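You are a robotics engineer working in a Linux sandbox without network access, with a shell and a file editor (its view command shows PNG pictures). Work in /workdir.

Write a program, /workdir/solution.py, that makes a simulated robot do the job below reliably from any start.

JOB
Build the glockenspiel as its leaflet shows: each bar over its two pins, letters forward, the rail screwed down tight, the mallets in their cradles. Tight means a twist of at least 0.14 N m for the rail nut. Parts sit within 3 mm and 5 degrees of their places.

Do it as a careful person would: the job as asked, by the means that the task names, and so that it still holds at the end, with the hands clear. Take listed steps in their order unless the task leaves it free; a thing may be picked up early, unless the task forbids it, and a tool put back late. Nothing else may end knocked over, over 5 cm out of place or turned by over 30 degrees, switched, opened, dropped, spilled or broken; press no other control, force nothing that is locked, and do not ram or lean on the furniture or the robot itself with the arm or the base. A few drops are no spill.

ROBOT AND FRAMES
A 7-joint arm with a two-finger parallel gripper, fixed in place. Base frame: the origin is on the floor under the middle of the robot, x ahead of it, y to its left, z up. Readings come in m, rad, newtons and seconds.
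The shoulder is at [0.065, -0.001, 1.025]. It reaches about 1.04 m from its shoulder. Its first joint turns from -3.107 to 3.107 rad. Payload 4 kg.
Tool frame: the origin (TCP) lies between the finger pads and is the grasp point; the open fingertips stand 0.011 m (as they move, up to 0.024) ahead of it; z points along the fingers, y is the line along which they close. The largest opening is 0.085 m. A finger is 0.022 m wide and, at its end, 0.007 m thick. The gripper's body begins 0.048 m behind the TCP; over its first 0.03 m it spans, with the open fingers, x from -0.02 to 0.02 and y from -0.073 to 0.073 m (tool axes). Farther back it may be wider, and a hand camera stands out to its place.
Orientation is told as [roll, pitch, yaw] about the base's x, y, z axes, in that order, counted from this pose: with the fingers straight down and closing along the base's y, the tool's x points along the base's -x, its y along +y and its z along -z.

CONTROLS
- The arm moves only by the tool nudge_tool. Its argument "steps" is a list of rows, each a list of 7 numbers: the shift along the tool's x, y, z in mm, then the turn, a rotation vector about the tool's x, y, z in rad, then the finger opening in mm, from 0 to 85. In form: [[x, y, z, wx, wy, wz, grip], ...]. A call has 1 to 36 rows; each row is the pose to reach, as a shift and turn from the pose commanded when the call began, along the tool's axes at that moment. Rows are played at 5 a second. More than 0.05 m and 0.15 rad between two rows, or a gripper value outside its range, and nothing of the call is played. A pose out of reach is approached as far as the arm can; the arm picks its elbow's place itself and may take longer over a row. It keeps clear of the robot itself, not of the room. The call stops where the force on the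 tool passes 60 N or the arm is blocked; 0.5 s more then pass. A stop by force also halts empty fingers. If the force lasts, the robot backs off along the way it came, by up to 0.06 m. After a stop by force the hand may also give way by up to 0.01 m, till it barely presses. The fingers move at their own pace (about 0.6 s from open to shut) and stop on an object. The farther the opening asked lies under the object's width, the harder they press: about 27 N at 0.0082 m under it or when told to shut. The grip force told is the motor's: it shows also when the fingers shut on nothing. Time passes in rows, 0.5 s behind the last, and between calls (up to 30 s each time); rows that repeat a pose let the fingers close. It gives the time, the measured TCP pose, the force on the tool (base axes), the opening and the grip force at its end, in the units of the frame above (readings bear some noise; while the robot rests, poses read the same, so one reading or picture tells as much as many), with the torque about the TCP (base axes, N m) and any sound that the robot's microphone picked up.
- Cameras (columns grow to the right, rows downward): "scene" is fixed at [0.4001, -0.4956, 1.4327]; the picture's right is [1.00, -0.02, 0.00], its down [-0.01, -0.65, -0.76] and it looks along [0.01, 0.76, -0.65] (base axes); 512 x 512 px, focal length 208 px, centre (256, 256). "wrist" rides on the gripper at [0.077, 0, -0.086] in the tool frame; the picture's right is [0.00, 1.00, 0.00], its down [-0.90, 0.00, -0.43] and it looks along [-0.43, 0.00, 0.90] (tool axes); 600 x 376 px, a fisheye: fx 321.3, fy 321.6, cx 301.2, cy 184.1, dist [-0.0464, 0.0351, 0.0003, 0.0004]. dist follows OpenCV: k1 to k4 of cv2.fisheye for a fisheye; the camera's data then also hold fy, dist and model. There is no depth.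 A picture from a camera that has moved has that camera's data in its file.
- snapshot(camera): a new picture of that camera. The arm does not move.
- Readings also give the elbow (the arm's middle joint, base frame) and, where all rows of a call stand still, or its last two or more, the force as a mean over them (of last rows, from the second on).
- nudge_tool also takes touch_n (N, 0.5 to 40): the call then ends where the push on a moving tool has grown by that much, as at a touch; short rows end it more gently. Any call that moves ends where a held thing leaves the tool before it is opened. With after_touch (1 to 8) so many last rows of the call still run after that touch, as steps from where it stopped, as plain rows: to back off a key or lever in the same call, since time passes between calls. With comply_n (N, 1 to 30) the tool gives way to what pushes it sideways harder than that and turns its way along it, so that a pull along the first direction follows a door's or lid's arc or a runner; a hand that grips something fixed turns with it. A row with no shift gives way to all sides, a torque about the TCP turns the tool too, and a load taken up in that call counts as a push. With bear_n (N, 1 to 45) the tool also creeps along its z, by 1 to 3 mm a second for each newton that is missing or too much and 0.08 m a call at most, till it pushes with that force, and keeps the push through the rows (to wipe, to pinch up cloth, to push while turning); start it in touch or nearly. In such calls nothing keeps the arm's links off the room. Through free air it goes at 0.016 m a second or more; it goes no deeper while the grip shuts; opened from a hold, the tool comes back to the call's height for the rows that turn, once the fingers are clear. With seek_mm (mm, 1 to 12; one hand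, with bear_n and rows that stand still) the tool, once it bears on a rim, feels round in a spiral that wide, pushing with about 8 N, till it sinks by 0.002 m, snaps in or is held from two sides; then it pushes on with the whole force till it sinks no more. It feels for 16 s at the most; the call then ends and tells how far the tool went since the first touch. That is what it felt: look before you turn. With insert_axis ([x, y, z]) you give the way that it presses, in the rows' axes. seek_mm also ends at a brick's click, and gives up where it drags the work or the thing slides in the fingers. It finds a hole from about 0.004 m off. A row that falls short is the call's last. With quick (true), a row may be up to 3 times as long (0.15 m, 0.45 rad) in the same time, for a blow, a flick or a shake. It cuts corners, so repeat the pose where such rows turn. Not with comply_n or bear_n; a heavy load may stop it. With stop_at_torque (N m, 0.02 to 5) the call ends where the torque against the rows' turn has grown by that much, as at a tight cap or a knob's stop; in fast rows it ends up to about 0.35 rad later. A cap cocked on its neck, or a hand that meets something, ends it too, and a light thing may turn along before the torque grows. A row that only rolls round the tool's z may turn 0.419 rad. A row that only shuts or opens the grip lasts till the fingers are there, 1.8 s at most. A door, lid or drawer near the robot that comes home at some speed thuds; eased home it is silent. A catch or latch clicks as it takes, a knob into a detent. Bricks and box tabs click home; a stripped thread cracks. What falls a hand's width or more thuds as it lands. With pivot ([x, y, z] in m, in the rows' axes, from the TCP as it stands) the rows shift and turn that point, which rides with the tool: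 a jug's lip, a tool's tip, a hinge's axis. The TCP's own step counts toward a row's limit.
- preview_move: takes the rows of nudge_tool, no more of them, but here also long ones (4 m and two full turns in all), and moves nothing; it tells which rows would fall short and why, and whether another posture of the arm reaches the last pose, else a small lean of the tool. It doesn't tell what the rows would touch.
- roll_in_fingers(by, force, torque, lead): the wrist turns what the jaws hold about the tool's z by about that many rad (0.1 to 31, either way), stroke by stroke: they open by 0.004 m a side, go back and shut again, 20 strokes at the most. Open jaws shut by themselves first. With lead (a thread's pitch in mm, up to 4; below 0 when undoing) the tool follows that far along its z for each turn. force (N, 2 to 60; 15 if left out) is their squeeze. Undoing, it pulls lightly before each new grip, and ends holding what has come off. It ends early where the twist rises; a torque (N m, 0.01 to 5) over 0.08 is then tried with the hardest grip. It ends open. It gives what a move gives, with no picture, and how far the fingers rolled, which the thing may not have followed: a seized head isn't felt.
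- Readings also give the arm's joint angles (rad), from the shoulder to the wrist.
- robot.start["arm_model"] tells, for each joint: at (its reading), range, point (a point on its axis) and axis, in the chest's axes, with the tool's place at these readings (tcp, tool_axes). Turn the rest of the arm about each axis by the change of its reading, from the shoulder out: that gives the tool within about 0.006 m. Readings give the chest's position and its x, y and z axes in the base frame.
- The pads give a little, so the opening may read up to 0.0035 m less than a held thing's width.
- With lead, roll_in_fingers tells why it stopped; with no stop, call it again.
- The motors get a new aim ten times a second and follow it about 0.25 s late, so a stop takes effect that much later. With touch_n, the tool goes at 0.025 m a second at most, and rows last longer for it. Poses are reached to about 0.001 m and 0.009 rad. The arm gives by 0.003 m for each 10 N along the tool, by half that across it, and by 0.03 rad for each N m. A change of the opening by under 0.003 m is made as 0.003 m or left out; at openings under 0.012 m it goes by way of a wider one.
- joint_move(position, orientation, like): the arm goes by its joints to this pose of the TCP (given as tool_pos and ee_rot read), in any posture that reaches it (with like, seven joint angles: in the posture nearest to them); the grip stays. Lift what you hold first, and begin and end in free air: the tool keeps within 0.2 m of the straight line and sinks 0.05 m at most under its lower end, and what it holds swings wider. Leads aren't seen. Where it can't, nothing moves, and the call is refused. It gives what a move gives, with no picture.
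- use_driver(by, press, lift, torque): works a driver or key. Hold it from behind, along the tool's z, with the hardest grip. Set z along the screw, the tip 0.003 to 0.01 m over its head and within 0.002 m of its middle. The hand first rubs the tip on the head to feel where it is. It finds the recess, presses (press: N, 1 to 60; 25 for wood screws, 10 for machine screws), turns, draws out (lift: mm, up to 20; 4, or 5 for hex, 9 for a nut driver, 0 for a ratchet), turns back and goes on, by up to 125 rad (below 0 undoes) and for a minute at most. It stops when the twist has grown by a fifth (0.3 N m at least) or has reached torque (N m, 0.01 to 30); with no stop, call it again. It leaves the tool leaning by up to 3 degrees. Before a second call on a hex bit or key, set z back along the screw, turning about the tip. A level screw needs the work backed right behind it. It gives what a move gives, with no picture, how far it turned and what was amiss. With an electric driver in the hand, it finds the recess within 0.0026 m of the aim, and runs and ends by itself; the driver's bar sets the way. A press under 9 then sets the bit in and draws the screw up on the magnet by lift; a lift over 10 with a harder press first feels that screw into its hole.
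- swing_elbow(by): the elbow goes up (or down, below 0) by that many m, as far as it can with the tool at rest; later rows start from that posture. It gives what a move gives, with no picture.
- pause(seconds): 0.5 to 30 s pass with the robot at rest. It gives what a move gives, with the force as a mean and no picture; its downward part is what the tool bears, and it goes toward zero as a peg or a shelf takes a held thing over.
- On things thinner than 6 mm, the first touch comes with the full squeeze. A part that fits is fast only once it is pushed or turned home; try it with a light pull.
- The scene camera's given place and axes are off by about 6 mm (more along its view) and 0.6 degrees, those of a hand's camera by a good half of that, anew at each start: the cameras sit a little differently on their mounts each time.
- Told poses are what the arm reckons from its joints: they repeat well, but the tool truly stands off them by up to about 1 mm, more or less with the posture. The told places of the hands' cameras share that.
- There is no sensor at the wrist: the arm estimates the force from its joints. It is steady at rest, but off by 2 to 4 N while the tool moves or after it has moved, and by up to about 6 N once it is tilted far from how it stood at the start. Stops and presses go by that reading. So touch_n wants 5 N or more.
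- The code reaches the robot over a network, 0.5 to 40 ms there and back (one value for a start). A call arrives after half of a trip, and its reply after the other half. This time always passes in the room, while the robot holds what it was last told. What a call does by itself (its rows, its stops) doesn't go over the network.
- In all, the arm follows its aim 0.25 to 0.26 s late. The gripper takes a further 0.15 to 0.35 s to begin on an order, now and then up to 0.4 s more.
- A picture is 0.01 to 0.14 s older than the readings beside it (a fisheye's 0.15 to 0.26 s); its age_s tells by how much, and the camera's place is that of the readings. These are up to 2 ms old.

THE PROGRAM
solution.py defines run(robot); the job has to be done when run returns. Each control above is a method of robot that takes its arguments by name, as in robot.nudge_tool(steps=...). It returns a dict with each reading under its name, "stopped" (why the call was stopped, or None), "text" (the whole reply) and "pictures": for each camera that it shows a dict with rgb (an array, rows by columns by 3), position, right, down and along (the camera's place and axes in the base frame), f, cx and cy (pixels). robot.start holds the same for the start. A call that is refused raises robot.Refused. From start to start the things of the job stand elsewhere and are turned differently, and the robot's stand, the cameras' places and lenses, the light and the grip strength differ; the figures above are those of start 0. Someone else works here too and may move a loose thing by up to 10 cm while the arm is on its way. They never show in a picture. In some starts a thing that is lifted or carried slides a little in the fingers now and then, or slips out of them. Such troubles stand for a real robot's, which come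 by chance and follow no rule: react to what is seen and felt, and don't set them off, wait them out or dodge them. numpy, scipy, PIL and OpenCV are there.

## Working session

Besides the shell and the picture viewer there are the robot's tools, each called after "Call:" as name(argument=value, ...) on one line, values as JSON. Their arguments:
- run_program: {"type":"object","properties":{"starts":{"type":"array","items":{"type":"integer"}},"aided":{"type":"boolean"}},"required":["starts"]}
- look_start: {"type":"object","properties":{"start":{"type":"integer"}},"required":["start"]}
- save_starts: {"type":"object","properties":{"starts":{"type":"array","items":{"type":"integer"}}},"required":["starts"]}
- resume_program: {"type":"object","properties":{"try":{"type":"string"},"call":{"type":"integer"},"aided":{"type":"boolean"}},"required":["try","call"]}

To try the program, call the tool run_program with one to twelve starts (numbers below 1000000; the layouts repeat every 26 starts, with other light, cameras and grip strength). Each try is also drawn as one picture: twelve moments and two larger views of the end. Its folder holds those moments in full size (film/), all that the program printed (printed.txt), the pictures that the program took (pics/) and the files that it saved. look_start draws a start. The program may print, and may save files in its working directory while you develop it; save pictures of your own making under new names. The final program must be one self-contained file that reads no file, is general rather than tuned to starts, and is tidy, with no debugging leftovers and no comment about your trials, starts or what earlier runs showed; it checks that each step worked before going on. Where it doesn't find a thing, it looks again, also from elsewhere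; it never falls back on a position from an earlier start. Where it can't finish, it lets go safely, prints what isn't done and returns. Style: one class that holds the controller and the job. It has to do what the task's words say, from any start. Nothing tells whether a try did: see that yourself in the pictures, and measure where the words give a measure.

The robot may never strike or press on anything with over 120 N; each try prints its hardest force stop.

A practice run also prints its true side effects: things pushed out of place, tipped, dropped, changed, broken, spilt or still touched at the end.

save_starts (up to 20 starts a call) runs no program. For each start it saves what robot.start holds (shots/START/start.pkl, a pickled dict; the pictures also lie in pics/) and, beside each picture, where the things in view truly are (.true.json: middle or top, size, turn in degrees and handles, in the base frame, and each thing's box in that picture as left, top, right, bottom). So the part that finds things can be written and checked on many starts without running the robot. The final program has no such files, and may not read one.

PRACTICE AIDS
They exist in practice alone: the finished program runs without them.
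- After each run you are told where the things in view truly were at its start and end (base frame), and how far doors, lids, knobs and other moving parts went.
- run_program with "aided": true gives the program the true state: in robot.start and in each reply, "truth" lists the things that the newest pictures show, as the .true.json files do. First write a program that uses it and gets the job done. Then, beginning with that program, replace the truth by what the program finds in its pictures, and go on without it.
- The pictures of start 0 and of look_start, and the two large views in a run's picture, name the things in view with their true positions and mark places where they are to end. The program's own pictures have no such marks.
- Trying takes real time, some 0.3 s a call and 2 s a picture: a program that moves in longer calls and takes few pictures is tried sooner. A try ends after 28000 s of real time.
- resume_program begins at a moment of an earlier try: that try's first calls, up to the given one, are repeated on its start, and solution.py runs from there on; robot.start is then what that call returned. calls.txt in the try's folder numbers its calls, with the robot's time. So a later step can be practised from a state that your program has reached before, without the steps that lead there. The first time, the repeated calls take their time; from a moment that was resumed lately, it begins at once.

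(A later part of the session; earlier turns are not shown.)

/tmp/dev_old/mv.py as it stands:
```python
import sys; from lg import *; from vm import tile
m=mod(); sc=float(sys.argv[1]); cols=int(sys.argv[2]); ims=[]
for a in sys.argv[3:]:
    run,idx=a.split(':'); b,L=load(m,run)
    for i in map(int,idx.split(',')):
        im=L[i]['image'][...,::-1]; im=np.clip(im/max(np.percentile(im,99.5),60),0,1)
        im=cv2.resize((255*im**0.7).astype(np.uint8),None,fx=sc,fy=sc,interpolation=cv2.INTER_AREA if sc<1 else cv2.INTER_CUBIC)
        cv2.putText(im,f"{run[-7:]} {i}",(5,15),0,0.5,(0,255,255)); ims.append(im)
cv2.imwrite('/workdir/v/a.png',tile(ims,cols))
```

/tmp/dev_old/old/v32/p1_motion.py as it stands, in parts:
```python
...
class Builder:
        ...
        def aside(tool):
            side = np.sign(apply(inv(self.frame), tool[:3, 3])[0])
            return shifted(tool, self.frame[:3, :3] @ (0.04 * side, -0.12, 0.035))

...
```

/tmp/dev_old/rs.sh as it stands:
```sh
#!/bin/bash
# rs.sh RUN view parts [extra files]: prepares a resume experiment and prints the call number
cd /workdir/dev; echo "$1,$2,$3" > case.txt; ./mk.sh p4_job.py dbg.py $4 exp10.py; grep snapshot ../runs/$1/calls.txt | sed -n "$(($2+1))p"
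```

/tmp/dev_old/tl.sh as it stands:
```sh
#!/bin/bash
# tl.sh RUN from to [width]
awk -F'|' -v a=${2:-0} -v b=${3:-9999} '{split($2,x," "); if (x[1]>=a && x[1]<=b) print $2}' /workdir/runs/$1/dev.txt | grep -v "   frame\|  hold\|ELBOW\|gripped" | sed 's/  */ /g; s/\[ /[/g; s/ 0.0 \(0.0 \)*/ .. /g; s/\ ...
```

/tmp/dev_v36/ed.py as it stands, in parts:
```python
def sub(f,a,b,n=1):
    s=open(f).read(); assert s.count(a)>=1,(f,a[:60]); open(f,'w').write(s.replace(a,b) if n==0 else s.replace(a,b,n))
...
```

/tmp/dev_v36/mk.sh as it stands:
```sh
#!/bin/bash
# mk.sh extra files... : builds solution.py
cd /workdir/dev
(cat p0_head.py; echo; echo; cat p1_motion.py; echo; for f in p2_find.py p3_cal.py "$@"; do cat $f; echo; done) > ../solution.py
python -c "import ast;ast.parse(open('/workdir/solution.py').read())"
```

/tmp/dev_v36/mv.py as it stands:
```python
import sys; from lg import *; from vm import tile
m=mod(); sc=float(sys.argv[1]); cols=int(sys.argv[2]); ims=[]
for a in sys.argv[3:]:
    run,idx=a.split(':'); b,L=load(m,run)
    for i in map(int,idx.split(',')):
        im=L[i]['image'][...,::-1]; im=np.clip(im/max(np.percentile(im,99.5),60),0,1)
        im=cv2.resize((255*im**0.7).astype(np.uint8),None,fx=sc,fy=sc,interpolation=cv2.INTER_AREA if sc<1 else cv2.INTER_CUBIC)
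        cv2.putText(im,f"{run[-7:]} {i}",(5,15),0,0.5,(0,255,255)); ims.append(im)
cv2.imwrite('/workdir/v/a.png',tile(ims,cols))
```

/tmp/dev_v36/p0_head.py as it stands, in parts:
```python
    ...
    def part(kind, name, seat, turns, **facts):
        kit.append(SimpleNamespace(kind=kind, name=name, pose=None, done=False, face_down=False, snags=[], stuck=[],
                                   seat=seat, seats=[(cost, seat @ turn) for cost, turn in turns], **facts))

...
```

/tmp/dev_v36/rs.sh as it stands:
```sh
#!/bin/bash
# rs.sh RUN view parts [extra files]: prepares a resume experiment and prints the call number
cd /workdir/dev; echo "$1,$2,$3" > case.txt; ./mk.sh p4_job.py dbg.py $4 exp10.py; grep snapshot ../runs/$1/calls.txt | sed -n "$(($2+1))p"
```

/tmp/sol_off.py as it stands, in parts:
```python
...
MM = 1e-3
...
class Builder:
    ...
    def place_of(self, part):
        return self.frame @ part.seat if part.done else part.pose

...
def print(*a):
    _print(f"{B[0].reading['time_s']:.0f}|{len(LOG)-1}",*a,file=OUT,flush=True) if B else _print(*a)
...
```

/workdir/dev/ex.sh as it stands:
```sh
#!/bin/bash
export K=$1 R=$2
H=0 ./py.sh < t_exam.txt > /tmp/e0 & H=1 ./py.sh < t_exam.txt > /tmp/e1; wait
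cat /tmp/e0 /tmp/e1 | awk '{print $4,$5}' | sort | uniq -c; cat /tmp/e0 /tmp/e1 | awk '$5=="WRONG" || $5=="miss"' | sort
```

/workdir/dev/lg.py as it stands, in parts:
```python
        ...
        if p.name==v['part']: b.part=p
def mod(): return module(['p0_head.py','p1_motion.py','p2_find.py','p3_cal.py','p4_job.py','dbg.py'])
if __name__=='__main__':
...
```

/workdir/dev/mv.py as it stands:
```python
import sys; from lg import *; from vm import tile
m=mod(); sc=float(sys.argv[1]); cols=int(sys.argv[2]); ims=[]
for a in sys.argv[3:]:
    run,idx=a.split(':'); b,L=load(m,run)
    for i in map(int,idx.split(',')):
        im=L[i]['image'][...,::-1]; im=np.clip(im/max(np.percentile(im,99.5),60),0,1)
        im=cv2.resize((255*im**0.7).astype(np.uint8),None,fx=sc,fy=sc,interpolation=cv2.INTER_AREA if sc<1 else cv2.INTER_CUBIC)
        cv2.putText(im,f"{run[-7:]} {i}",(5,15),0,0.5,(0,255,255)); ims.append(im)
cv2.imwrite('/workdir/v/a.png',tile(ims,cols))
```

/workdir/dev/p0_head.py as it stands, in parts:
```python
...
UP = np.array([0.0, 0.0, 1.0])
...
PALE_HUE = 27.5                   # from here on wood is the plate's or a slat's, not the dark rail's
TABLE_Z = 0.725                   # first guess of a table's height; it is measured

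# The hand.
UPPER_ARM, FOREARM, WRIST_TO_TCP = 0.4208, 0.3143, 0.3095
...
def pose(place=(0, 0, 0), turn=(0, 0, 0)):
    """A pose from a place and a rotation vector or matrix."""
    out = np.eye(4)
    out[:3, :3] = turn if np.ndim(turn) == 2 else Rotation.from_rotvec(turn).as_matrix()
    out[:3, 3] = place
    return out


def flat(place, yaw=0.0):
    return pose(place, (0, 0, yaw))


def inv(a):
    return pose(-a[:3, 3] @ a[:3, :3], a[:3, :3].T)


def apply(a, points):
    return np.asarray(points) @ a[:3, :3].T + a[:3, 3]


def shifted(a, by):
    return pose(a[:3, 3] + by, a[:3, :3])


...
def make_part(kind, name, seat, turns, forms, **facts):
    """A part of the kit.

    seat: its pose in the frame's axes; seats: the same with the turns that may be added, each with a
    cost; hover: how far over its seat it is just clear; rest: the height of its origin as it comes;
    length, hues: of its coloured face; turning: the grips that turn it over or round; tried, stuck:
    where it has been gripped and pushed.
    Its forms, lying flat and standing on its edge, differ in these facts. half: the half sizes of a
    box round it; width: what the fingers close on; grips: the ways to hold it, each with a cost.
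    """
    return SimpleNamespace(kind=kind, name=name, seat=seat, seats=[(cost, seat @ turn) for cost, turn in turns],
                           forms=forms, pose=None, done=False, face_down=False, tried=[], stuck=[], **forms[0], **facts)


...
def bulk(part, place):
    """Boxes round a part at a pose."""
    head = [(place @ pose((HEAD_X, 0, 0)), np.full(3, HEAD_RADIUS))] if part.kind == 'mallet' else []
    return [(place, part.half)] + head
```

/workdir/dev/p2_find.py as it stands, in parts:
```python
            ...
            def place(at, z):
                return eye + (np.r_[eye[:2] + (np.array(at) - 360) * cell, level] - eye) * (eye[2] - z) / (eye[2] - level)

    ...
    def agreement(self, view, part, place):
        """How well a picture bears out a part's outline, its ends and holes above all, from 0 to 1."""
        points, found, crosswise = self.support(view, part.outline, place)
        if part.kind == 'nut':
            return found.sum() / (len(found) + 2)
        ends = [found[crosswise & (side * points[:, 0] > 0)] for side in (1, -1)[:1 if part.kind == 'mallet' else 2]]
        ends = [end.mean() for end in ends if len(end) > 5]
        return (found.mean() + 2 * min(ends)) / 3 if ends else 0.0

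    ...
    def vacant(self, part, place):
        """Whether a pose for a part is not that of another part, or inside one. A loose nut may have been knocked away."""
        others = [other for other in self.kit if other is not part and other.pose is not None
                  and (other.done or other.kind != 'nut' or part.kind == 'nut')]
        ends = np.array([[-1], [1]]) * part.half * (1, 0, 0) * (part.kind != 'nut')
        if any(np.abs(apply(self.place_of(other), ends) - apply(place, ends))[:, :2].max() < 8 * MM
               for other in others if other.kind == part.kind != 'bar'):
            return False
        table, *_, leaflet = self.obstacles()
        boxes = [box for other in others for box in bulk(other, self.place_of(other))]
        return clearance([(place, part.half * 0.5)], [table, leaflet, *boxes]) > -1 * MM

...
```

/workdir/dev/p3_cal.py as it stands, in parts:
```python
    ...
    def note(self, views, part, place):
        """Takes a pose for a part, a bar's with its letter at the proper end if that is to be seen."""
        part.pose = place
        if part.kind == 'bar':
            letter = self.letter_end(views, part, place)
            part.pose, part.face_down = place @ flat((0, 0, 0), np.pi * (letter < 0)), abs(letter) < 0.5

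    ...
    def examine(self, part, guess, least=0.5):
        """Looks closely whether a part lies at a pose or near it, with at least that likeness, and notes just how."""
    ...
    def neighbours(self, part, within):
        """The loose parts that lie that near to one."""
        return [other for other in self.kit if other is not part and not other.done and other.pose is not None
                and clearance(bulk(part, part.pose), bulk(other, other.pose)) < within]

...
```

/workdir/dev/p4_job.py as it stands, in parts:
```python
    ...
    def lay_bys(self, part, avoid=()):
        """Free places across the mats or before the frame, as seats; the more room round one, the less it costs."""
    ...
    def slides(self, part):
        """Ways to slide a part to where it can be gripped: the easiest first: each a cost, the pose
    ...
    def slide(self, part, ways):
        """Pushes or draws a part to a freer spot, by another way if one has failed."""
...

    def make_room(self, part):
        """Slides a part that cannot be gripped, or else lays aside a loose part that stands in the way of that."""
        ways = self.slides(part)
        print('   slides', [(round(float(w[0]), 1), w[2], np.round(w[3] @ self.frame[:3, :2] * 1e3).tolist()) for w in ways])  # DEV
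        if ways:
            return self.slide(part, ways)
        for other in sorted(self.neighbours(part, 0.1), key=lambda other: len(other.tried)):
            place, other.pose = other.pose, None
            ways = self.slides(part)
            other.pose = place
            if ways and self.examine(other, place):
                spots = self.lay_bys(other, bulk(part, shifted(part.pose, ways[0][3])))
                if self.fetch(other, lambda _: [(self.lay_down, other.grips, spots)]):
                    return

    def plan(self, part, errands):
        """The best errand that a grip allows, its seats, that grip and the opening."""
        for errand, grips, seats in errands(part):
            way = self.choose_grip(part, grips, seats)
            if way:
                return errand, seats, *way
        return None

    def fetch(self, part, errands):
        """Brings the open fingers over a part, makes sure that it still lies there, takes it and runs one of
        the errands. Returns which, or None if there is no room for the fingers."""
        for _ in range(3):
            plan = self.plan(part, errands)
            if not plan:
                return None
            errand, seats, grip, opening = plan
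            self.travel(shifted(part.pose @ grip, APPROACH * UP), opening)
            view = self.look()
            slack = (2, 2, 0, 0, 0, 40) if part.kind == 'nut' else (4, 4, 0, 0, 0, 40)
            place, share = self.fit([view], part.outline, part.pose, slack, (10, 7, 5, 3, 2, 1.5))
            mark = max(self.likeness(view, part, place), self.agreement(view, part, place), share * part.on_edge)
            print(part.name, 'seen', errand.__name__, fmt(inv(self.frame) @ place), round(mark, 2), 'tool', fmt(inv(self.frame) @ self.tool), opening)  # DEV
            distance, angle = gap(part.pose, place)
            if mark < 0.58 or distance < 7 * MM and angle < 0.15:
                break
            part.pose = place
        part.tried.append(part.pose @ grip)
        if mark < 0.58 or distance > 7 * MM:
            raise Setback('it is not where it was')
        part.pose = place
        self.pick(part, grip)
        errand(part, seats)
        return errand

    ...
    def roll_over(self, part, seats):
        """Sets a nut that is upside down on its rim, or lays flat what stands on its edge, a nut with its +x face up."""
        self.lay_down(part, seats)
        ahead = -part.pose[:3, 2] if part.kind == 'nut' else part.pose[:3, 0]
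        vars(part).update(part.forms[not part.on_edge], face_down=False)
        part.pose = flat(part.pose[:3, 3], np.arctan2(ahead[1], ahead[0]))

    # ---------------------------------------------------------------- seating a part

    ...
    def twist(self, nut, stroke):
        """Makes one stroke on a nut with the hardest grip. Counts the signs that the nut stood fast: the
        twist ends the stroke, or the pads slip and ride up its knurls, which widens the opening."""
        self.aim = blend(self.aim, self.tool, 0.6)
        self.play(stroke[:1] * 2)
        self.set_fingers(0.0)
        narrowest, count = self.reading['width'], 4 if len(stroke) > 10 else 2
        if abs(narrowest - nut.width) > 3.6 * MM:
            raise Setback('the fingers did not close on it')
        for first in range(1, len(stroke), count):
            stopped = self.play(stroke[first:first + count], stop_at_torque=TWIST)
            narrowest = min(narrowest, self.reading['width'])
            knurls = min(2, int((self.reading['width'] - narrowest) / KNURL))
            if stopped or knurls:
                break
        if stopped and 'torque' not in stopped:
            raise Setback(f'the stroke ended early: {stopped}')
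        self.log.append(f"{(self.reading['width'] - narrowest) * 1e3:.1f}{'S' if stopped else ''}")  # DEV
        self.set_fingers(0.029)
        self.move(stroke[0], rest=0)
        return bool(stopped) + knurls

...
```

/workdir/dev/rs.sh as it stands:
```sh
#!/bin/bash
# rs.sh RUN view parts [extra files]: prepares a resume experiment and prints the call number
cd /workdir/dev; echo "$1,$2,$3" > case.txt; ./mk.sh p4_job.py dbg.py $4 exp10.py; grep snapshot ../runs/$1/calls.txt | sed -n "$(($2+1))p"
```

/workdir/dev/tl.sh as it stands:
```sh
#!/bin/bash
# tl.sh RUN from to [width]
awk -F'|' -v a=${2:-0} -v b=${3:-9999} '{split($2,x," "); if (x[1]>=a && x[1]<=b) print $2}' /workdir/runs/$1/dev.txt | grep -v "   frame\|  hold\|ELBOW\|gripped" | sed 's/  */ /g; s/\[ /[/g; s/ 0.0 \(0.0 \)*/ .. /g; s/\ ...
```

View /workdir/v/a.png

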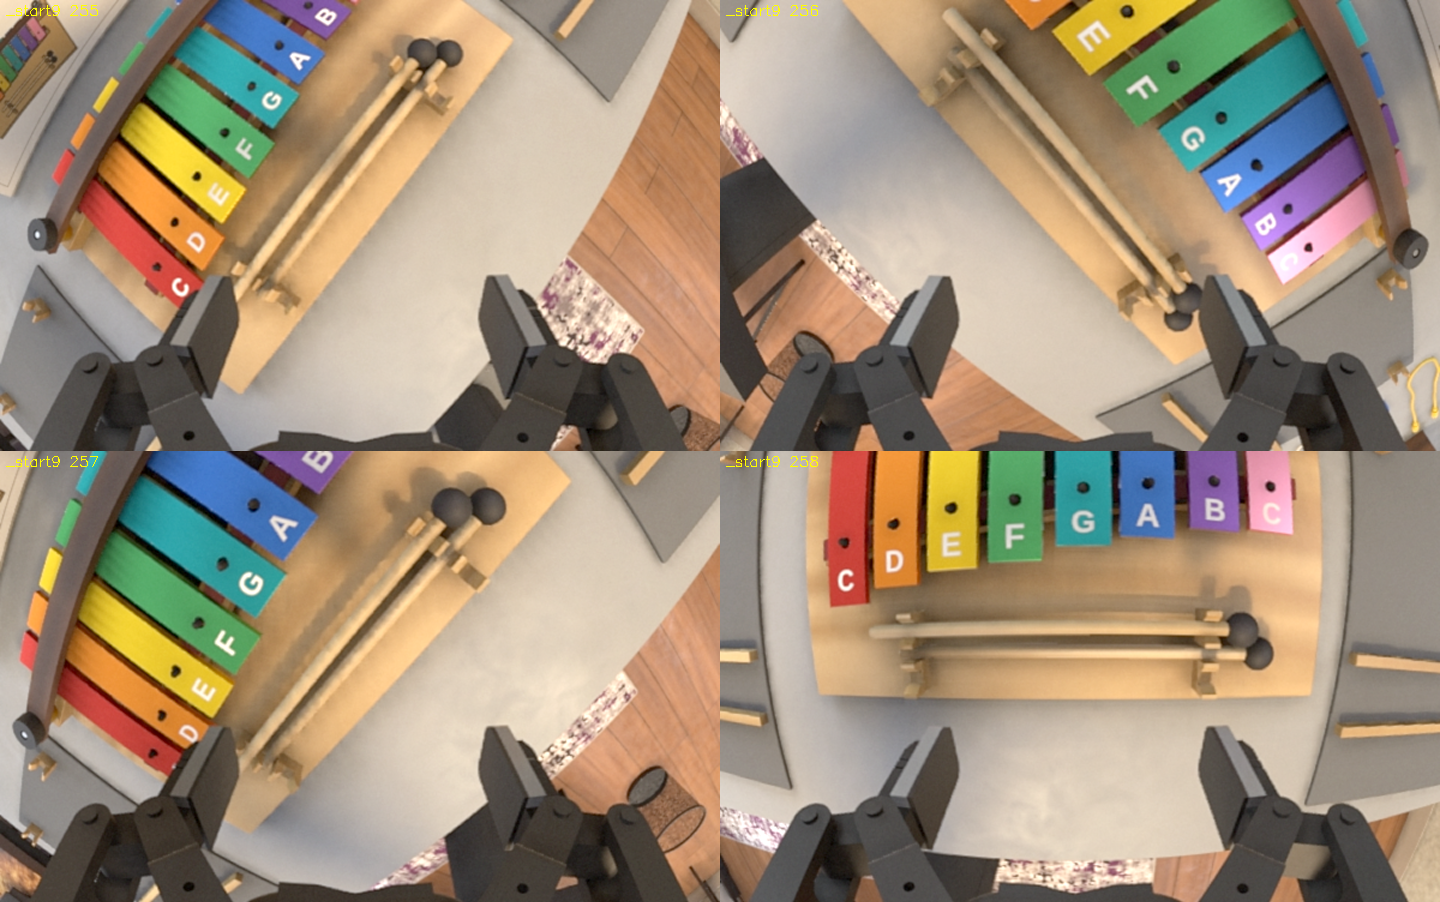

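```bash
cd /workdir/dev; cat ed.py; python - <<'E'
from ed import *
sub('p0_head.py',"TABLE_Z = 0.725                   # first guess of a table's height; it is measured\n",
"TABLE_Z = 0.725                   # first guess of a table's height; it is measured\nWORK_AREA = (0.5, 0.36)           # how far from the frame's middle a part is sought\n")
sub('p0_head.py',"""    where it has been gripped and pushed.
""","""    where it has been gripped and pushed; top: where a nut's upper face looks once it is set on its rim.
""")
sub('p0_head.py',"""forms=forms, pose=None, done=False, face_down=False, tried=[], stuck=[], **forms[0], **facts)""",
"""forms=forms, pose=None, done=False, face_down=False, top=UP, tried=[], stuck=[],
                           **forms[0], **facts)""")
sub('p2_find.py',"return (found.mean() + 2 * min(ends)) / 3 if ends else 0.0","return (found.mean() + 2 * min(ends, default=found.mean() / 3)) / 3 if found.any() else 0.0")
sub('p2_find.py','''        """Whether a pose for a part is not that of another part, or inside one. A loose nut may have been knocked away."""
''','''        """Whether a pose for a part is in the work area, and neither that of another part nor inside one.
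        A loose nut may have been knocked away."""
''')
sub('p2_find.py',"""        if any(np.abs(apply(self.place_of(other), ends)""","""        if (np.abs(apply(inv(self.frame) @ place, ends))[:, :2] > WORK_AREA).any():
            return False
        if any(np.abs(apply(self.place_of(other), ends)""")
sub('p3_cal.py','''        """Takes a pose for a part, a bar's with its letter at the proper end if that is to be seen."""
        part.pose = place
''','''        """Takes a pose for a part, with a bar's letter and a standing nut's upper face at the proper end."""
        part.pose = place @ flat((0, 0, 0), np.pi * (part.on_edge and place[:3, 0] @ part.top < -0.3))
''')
sub('p3_cal.py','''        """The loose parts that lie that near to one."""
        return [other for other in self.kit if other is not part and not other.done and other.pose is not None
                and clearance''','''        """The parts that lie that near to one and may be taken away."""
        return [other for other in self.kit if other is not part and other.pose is not None
                and (not other.done or other.kind == 'mallet') and clearance''')
sub('p4_job.py',"""        part.pose = flat(part.pose[:3, 3], np.arctan2(ahead[1], ahead[0]))
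""","""        part.pose = flat(part.pose[:3, 3], np.arctan2(ahead[1], ahead[0]))
        part.top = ahead if part.on_edge else UP
""")
sub('p4_job.py',"share * part.on_edge)","\n                       share * (part.on_edge or part.face_down))")
s=open('p4_job.py').read()
a=s.index("    def make_room"); b=s.index("    def plan(")
s=s[:a]+'''    def make_room(self, part):
        """Slides a part that cannot be gripped. If it does not slide, a part that stands in the way is laid aside."""
        ways = self.slides(part)
        print('   slides', [(round(float(w[0]), 1), w[2], np.round(w[3] @ self.frame[:3, :2] * 1e3).tolist()) for w in ways])  # DEV
        others = self.neighbours(part, 0.1) if not ways or len(part.stuck) > 1 else []
        for other in sorted(others, key=lambda other: len(other.tried)):
            place, other.pose = other.pose, None
            shifts = [0 * UP] if self.plan(part, self.errands) else [] if ways else [by for *_, by in self.slides(part)]
            other.pose = place
            if shifts and self.examine(other, place):
                other.done, spots = False, self.lay_bys(other, bulk(part, shifted(part.pose, shifts[0])))
                if self.fetch(other, lambda _: [(self.lay_down, other.grips, spots)]):
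                    return
        if ways:
            self.slide(part, ways)

'''+s[b:]
s=s.replace("self.agreement(view, part, place), \n","self.agreement(view, part, place),\n")
open('p4_job.py','w').write(s)
E
cat exp10.py; ./rs.sh 058_start9 255 "front mallet"
```

```text
def sub(f,a,b,n=1):
    s=open(f).read(); assert s.count(a)>=1,(f,a[:60]); open(f,'w').write(s.replace(a,b) if n==0 else s.replace(a,b,n))
def between(f,a,b,new):
    s=open(f).read(); i=s.index(a); j=s.index(b,i) if b else len(s); open(f,'w').write(s[:i]+new+s[j:])
def run(robot):
    tr,i,name=open('/workdir/dev/case.txt').read().strip().split(','); b=resumed(robot,tr,int(i))
    try:
        for n in name.split('+'):
            p=[p for p in b.kit if p.name==n][0]
            if p.pose is None: p.pose=pickle.load(open(f'/workdir/runs/{tr}/log.pkl','rb'))[int(i)+1]['poses'][n]
            b.install(p)
    except Failure as e: print('Stopped',e)
    finally: pickle.dump(LOG,open('log.pkl','wb'))
1242 2131.1 s snapshot
```

```bash
cd /workdir/dev; ./rs.sh 058_start9 255 "front mallet+rear mallet"
```

```text
1242 2131.1 s snapshot
```

Call:
resume_program(try="058_start9", call=1242)

```text
start 9: the program ran to its end; ended at 2405 s after 143 calls; force stops 0; side effects: none; picture: runs/059_start9/film.png
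truly, at the start (base frame, m): glockenspiel frame middle [0.612, 0.251, 0.756], turned -45.0 degrees; tone bar middle [0.334, 0.39, 0.742], turned -48.0 degrees; tone bar middle [0.785, -0.091, 0.742], turned -48.0 degrees; tone bar middle [0.681, 0.025, 0.742], turned -48.0 degrees; tone bar middle [0.264, 0.467, 0.742], turned -48.0 degrees; tone bar middle [0.716, -0.014, 0.742], turned -48.0 degrees; tone bar middle [0.369, 0.352, 0.742], turned -48.0 degrees; tone bar middle [0.751, -0.053, 0.742], turned -48.0 degrees; tone bar middle [0.299, 0.429, 0.742], turned -48.0 degrees; keeper rail middle [0.484, 0.145, 0.729], turned -43.0 degrees; mallet middle [0.452, 0.528, 0.744], turned -48.0 degrees; mallet middle [0.871, 0.084, 0.744], turned -48.0 degrees; rail nut middle [0.453, 0.126, 0.731], turned 131.0 degrees; parts rest middle [0.361, 0.45, 0.738], turned -48.0 degrees; c six piano key middle [0.121, 0.64, 0.794], turned to -0.0 degrees (shut 0.0, open 3.0); b five piano key middle [0.099, 0.649, 0.794], turned to -0.0 degrees (shut 0.0, open 3.0)
truly, at the end (base frame, m): glockenspiel frame middle [0.613, 0.25, 0.756], turned -46.0 degrees; tone bar middle [0.556, 0.345, 0.759], turned -46.0 degrees; tone bar middle [0.58, 0.325, 0.759], turned -46.0 degrees; tone bar middle [0.604, 0.305, 0.759], turned -46.0 degrees; tone bar middle [0.625, 0.283, 0.759], turned -46.0 degrees; tone bar middle [0.649, 0.263, 0.759], turned -45.0 degrees; tone bar middle [0.671, 0.242, 0.759], turned -46.0 degrees; tone bar middle [0.695, 0.221, 0.759], turned -46.0 degrees; tone bar middle [0.717, 0.199, 0.759], turned -45.0 degrees; keeper rail middle [0.662, 0.297, 0.772], turned -46.0 degrees; mallet middle [0.569, 0.201, 0.751], turned -46.0 degrees; mallet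 middle [0.551, 0.184, 0.751], turned -46.0 degrees; rail nut middle [0.56, 0.402, 0.782], turned 149.0 degrees; rail nut middle [0.764, 0.193, 0.782], turned 166.0 degrees; parts rest middle [0.778, 0.007, 0.738], turned -48.0 degrees; parts rest middle [0.361, 0.45, 0.738], turned -48.0 degrees
truly, parts that move: c six piano key turns from 0 (shut) to 3 (open) degrees: -0 at the start, -0 to -0 on the way, -0 at the end; b five piano key turns from 0 (shut) to 3 (open) degrees: -0 at the start, -0 to -0 on the way, -0 at the end; a sharp five piano key turns from 0 (shut) to 3 (open) degrees: -0 at the start, -0 to -0 on the way, -0 at the end; d sharp five piano key turns from 0 (shut) to 3 (open) degrees: -0 at the start, -0 to -0 on the way, -0 at the end
```

```bash
cd /workdir/dev; ./tl.sh 059_start9 0 999 130 | grep -v "sink\|sits" | head -30;  ./rs.sh 058_start5 76 "rail"
```

```text
0 front mallet seen put [-0.43 -91 50] [0. 0. -1.12] 0.13 tool [40 -91 100] [179 0. 0.15] 0.02
0 The front mallet: it is not where it was.
3 front mallet examined [13 -79 18] [0. -1.26 0.08] [0.21 0.78 0.78] 
6 front mallet examined [13 -78 20] [0. -0.75 -0.14] [0.86] 
9 slides [(1.9, True, [-0.0, -21]), (1.9, True, [22, -22]), (2.0, True, [-22, -22])]
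9 LAG [0.0083 0.0054] [0.7 0.79 0.35 1.83 -0.05 0.35 -0.83]
9 SHORT [0.0083 0.0041] [0.7 0.79 0.35 1.83 -0.05 0.35 -0.83] 0.458 []
9 The front mallet: there was no room for the fingers.
16 front mallet examined [13 -78 21] [0. 0.3 -0.19] [0.04 0.8 0.8 ] 
19 slides [(1.6, True, [-0.0, -21]), (1.7, True, [-22, -22]), (1.7, True, [22, -22])]
19 LAG [0.0089 0.0078] [0.49 0.83 0.2 1.62 -0.22 0.71 -0.98]
19 SHORT [0.0089 0.0078] [0.49 0.83 0.2 1.62 -0.22 0.71 -0.98] 0.514 []
19 The front mallet: there was no room for the fingers.
26 front mallet examined [16 -79 15 ] [0 0 -0.08] [0.11 0.82 0.82] 
29 front mallet examined [13 -80 14] [0. -4.42 0.89] [0.8] 
29 slides [(2.0, True, [0.0, -31]), (2.1, True, [29, -29]), (2.1, True, [-29, -29])]
32 rear mallet examined [-0.14 -66 24 ] [0 -1.07 0.19] [0.7 0.7 0.7] 
33 rear mallet seen lay_down [-0.46 -66 24 ] [0 -1.07 0.26] 0.83 tool [39 -60 74] [162 -0.92 0.42] 0.02
33 laid t 2313 tool [-377 9.8 29] [162 0 163] F [-0.3, -1.0, 2.1] T [-0.03, 0.17, 0.41] w 0.0068 37 stopped in row 7: the force on
33 The front mallet: there was no room for the fingers.
37 front mallet examined [13 -78 18] [0. -1.97 0.06] [0.92] 
38 front mallet seen put [13 -78 18] [0. -1.97 -0.05] 0.97 tool [52 -78 69] [180 -2.12 0.24] 0.02
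44 rear mallet seen put [-336 4.6 11] [0.11 -0.15 163] 0.9 tool [-376 14 61] [-180 -0.11 163] 0.02
249 390.3 s snapshot
```

Call:
resume_program(try="058_start5", call=249)

```text
start 5: the program ran to its end; ended at 604 s after 103 calls; force stops 0; side effects: none; picture: runs/060_start5/film.png
truly, at the start (base frame, m): glockenspiel frame middle [0.559, 0.364, 0.756], turned -45.0 degrees; tone bar middle [0.298, 0.502, 0.742], turned -47.0 degrees; tone bar middle [0.815, 0.044, 0.742], turned -46.0 degrees; tone bar middle [0.706, 0.156, 0.742], turned -46.0 degrees; tone bar middle [0.226, 0.578, 0.742], turned -47.0 degrees; tone bar middle [0.743, 0.119, 0.742], turned -46.0 degrees; tone bar middle [0.333, 0.464, 0.742], turned -47.0 degrees; tone bar middle [0.779, 0.082, 0.742], turned -46.0 degrees; tone bar middle [0.262, 0.54, 0.742], turned -47.0 degrees; keeper rail middle [0.427, 0.262, 0.729], turned 130.0 degrees; mallet middle [0.413, 0.643, 0.744], turned -47.0 degrees; mallet middle [0.893, 0.223, 0.744], turned -46.0 degrees; rail nut middle [0.315, 0.679, 0.736], turned 71.0 degrees; rail nut middle [0.772, 0.298, 0.731], turned 154.0 degrees; parts rest middle [0.804, 0.142, 0.738], turned -46.0 degrees
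truly, at the end (base frame, m): glockenspiel frame middle [0.559, 0.364, 0.756], turned -45.0 degrees; tone bar middle [0.501, 0.459, 0.759], turned -45.0 degrees; tone bar middle [0.525, 0.439, 0.759], turned -45.0 degrees; tone bar middle [0.548, 0.418, 0.759], turned -45.0 degrees; tone bar middle [0.572, 0.397, 0.759], turned -45.0 degrees; tone bar middle [0.595, 0.377, 0.759], turned -45.0 degrees; tone bar middle [0.618, 0.356, 0.759], turned -45.0 degrees; tone bar middle [0.641, 0.336, 0.759], turned -46.0 degrees; tone bar middle [0.663, 0.315, 0.759], turned -45.0 degrees; keeper rail middle [0.606, 0.412, 0.772], turned 135.0 degrees; mallet middle [0.413, 0.643, 0.744], turned -47.0 degrees; mallet middle [0.893, 0.223, 0.744], turned -46.0 degrees; rail nut middle [0.772, 0.298, 0.731], turned 154.0 degrees; glockenspiel leaflet middle [0.749, 0.554, 0.858], turned -45.0 degrees; parts rest middle [0.323, 0.562, 0.738], turned -47.0 degrees; parts rest middle [0.804, 0.142, 0.738], turned -46.0 degrees
truly, parts that move: a sharp five piano key turns from 0 (shut) to 3 (open) degrees: -0 at the start, -0 to -0 on the way, -0 at the end; c six piano key turns from 0 (shut) to 3 (open) degrees: -0 at the start, -0 to -0 on the way, -0 at the end
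```

```bash
cd /workdir/dev; ./tl.sh 060_start5 0 999 130 | head -30;  ./rs.sh 058_start6 179 "left nut"
```

```text
0 rail seen put [-0.95 46 77 ] [0 0 180] 0.3 tool [-80 46 131] [180 0. 179] 0.031000000000000003
0 The rail: it is not where it was.
3 rail examined [-157 -88 -5.93] [23 0.18 179] [0.11 0.36 0.26] EDGE
19 rail examined [-11 -62 35] [39 0.08 -179] [0.61 0.5 0.61] EDGE
20 rail seen lay_down [-11 -62 35] [39 0.08 -179] 0.94 tool [66 -62 89] [179 -0.4 -0.19] 0.021
20 laid t 488 tool [108 -150 34] [179 0.29 -0.19] F [-1.4, 0.4, 0.6] T [-0.03, -0.16, 0.07] w 0.0079 28 []
24 rail examined [30 -150 9. ] [0 0. -179] [0.68 0.68 0.68] EDGE
25 rail seen roll_over [30 -150 9. ] [0 0 -179] 1.0 tool [108 -150 65] [180 -0.11 0.21] 0.021
25 laid t 534 tool [48 -134 28] [140 0. -0.07] F [1.9, -1.3, -0.2] T [0.1, 0.1, 0.16] w 0.0079 28 []
29 rail examined [-29 -145 3.86] [0.75 -0.07 179] [0.74 0.74 0.74 0.65 0.74] 
30 rail seen put [-29 -144 3.86] [0.75 -0.07 179] 1.0 tool [-107 -144 57] [-179 0.11 179] 0.031000000000000003
32 rail t 588 tool [-78 67 79] [179 0.4 -179] F [2.3, -0.5, -0.2] T [-0.01, 0.31, 0.0] w 0.018 28 []
32 sink .. [0.45 0.23 0.76] [0.04 0.18 0.08] 
35 sits rail 3 [-0.92 -0.02 0.14] [1.67 -0.02 0.3 ] 0.94
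553 977.8 s snapshot
```

Call:
resume_program(try="058_start6", call=553)

```text
start 6: the program ran to its end; ended at 1595 s after 377 calls; force stops 0; side effects: none; picture: runs/061_start6/film.png
truly, at the start (base frame, m): glockenspiel frame middle [0.538, 0.343, 0.756], turned -47.0 degrees; tone bar middle [0.26, 0.459, 0.742], turned -46.0 degrees; tone bar middle [0.759, -0.005, 0.742], turned -39.0 degrees; tone bar middle [0.638, 0.092, 0.742], turned -39.0 degrees; tone bar middle [0.187, 0.534, 0.742], turned -46.0 degrees; tone bar middle [0.678, 0.06, 0.742], turned -39.0 degrees; tone bar middle [0.296, 0.422, 0.742], turned -46.0 degrees; tone bar middle [0.719, 0.027, 0.742], turned -39.0 degrees; tone bar middle [0.223, 0.496, 0.742], turned -46.0 degrees; keeper rail middle [0.416, 0.204, 0.729], turned 127.0 degrees; mallet middle [0.373, 0.601, 0.744], turned -46.0 degrees; mallet middle [0.814, 0.182, 0.744], turned -39.0 degrees; rail nut middle [0.459, 0.649, 0.731], turned 75.0 degrees; rail nut middle [0.726, 0.188, 0.736], turned -121.0 degrees; parts rest middle [0.736, 0.09, 0.738], turned -39.0 degrees; patch lead middle [0.793, -0.143, 0.728]
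truly, at the end (base frame, m): glockenspiel frame middle [0.539, 0.344, 0.756], turned -47.0 degrees; tone bar middle [0.484, 0.441, 0.759], turned -47.0 degrees; tone bar middle [0.507, 0.42, 0.759], turned -47.0 degrees; tone bar middle [0.531, 0.399, 0.759], turned -46.0 degrees; tone bar middle [0.553, 0.377, 0.759], turned -47.0 degrees; tone bar middle [0.574, 0.356, 0.759], turned -47.0 degrees; tone bar middle [0.578, 0.329, 0.768], turned -44.0 degrees; keeper rail middle [0.416, 0.204, 0.729], turned 127.0 degrees; mallet middle [0.373, 0.601, 0.744], turned -46.0 degrees; mallet middle [0.814, 0.182, 0.744], turned -39.0 degrees; rail nut middle [0.459, 0.649, 0.731], turned 75.0 degrees; parts rest middle [0.284, 0.52, 0.738], turned -46.0 degrees; glockenspiel leaflet middle [0.733, 0.502, 0.858], turned -44.0 degrees
truly, parts that move: c six piano key turns from 0 (shut) to 3 (open) degrees: -0 at the start, -0 to -0 on the way, -0 at the end
```

```bash
cd /workdir/dev; ./tl.sh 061_start6 0 999 130 | head -30; ./mk.sh p4_job.py dbg.py; (./ex.sh rail '05[0-8]*'; ./ex.sh bar '05[4-8]*') 2>&1 | cut -c1-150 | head -40
```

```text
2 sits left nut 3 [-0.17 -0.85 4.97] [-3.35 -3.75 0.08] 0.56
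2 The left nut: the fingers did not close on it.
5 sits left nut 3 [0.02 -0.44 0.75] [-1.69 2.54 -0.04] 0.49
5 The left nut: the fingers did not close on it.
9 sits left nut 3 [0.26 -1.05 1.96] [1.99 5.52 0.07] 0.53
9 The left nut: the fingers did not close on it.
13 sits left nut 3 [0. 0.2 2.23] [0.54 -3.46 -0.04] 0.54
13 The left nut: the fingers did not close on it.
17 sits left nut 3 [0.35 -0.3 4.48] [-0.09 -1.62 0 ] 0.5
17 The left nut: the fingers did not close on it.
21 sits left nut 3 [-0.2 -0.65 1.79] [2.13 3.24 0.05] 0.55
21 The left nut: the fingers did not close on it.
25 sits left nut 3 [-0.38 -0.52 2.11] [-3.57 0.19 0 ] 0.53
25 The left nut: the fingers did not close on it.
29 sits left nut 3 [0.18 0.57 0.83] [9.21 -1.44 -0.12] 0.51
29 The left nut: the fingers did not close on it.
33 sits left nut 3 [-0.01 -0.22 2.98] [0.28 -3.28 0 ] 0.54
33 The left nut: the fingers did not close on it.
37 sits left nut 3 [0.32 -0.5 0.09] [-2.37 -0.66 0.02] 0.51
37 The left nut: the fingers did not close on it.
41 sits left nut 3 [0.24 -0.49 3.78] [-3.36 -3.13 0.13] 0.56
41 The left nut: the fingers did not close on it.
45 sits left nut 3 [0.62 -0.26 1.04] [0.44 -3.38 -0.03] 0.57
45 The left nut: the fingers did not close on it.
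49 sits left nut 3 [-0.02 -0.19 1.94] [-3.87 4.16 -0.11] 0.51
49 The left nut: the fingers did not close on it.
53 sits left nut 3 [-0.18 0.96 1.34] [7.85 1.82 0.11] 0.53
53 The left nut: the fingers did not close on it.
57 sits left nut 3 [0.56 0.4 2.4 ] [5.88 -8.62 -0.47] 0.53
57 The left nut: the fingers did not close on it.
      1 WRONG WRONG
      2 WRONG miss
     10 WRONG none
      1 WRONG right
      3 miss miss
      6 miss right
      5 none none
     98 right right
056_start70 95 rail WRONG miss
056_start73 107 rail WRONG miss
057_start73 3 rail miss miss
057_start73 9 rail WRONG WRONG
058_start3 152 rail miss miss
058_start5 78 rail miss miss
      1 WRONG none
      1 WRONG right
      1 miss WRONG
      5 miss miss
      5 miss right
      6 none none
      3 none right
    144 right right
054_start68 72 pink miss miss
056_start71 38 yellow miss miss
056_start73 67 green miss miss
058_start3 48 orange miss miss
058_start3 51 orange miss WRONG
058_start7 53 green miss miss
```

```bash
cd /workdir/dev; cat t_exam.txt; python mv.py 0.8 3 058_start3:49,50,51 057_start73:7,8,9; ./tl.sh 058_start3 45 70 130 | head -20
```

```text
import re,time
m.print=lambda *a:None
half=int(os.environ.get('H',0)); n=0; kind=os.environ['K']
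for run in [os.path.basename(r) for r in sorted(glob.glob('/workdir/runs/'+os.environ['R'])) if os.path.exists(r+'/log.pkl')]:
    try: b,L=load(m,run)
    except Exception: continue
    seen=[]
    for l in open(f'/workdir/runs/{run}/dev.txt'):
        if 'examined' not in l: continue
        i=int(l.split('|')[1].split()[0]); name=l.split('|')[1].split(' ',1)[1].split(' examined')[0]
        x=np.array(re.findall(r'-?\d+\.?\d*',l.split('examined')[1]),float)
        V=[v for v in L[max(0,i-2):i+1] if 'examine' in v['tags'][:4]]
        if kind not in name or not V or not V[0]['truth'] or run=='056_start73' and i>140: continue
        restore(b,V[-1]); p=[q for q in b.kit if q.name==name][0]; g=p.pose
        if g is None or any(gap(g,s)[0]<0.004 for s in seen): continue
        seen.append(g); n+=1
        if n%2!=half: continue
        vars(p).update(p.forms['EDGE' in l and len(x)==7]); b.close_views=lambda *a:V
        ok=b.examine(p,g); T=[np.array(t['centre']) for v in V for t in v['truth'] or [] if 'centre' in t and p.kind in t['name'] and (p.kind!='bar' or abs(t['size'][1]-p.length)<0.001)]
        e=lambda q:min([np.linalg.norm(t-q) for t in T],default=9)*1e3
        cat=lambda ok,q:('right' if e(q)<8 else 'WRONG') if ok else 'miss' if e(g[:3,3])<130 else 'none'
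        P(run,i,name.split()[0],cat(x[6:].max()>=0.5,apply(b.frame,x[:3]/1e3)),cat(ok,p.pose[:3,3] if ok else None))
45 orange bar examined [274 -219 8.62] [-39 0.34 -174] [0.19 0.27 0.18] EDGE
48 orange bar examined [-87 43 21] [9.62 0.09 89] [0.22] EDGE
51 orange bar examined [-90 41 29] [-15 0.45 90] [0.39] EDGE
64 orange bar examined [-84 43 45] [-4.92 -0.74 89 ] [0.09] EDGE
67 orange bar examined [-85 43 46] [-0.69 -0.58 89] [0.59 0.42 0.42] EDGE
68 orange bar seen roll_over [-85 44 46] [-0.69 -0.58 89] 0.95 tool [-86 43 102] [179 -0.8 89] 0.018000000000000002
68 laid t 299 tool [283 13 36] [-140 -0.4 22] F [1.6, -2.0, 0.0] T [0.3, 0.27, 0.16] w 0.0048 23 []
```

View /workdir/v/a.png

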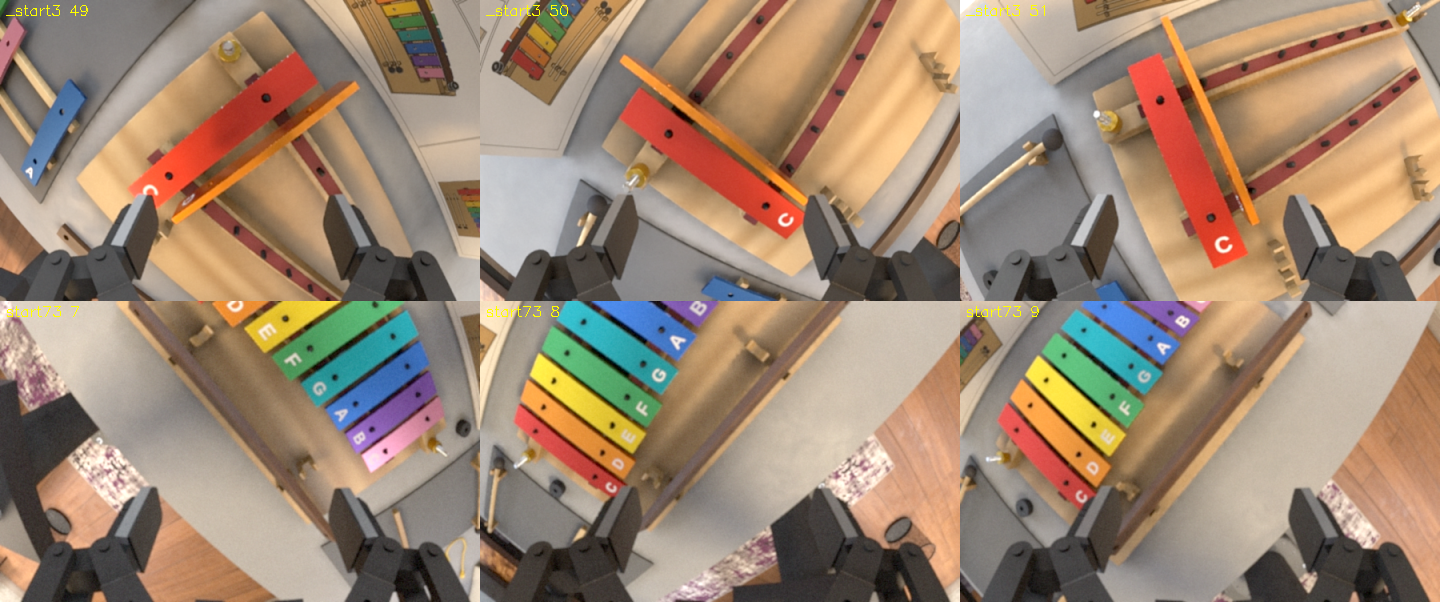

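```bash
cd /workdir/dev; python - <<'E'
from ed import *
sub('p4_job.py',"""        if abs(narrowest - nut.width) > 3.6 * MM:
            raise""","""        if abs(narrowest - nut.width) > 3.6 * MM:
            nut.pose = None
            raise""")
E
grep -n "\.pose" p4_job.py | sed -n '1,200p' | grep -n "set_down\|home" ; ./mk.sh p4_job.py dbg.py; mkdir -p old/v62; cp p?_*.py old/v62/
```

```text
33:456:            home = part.pose @ inv(self.held)
```

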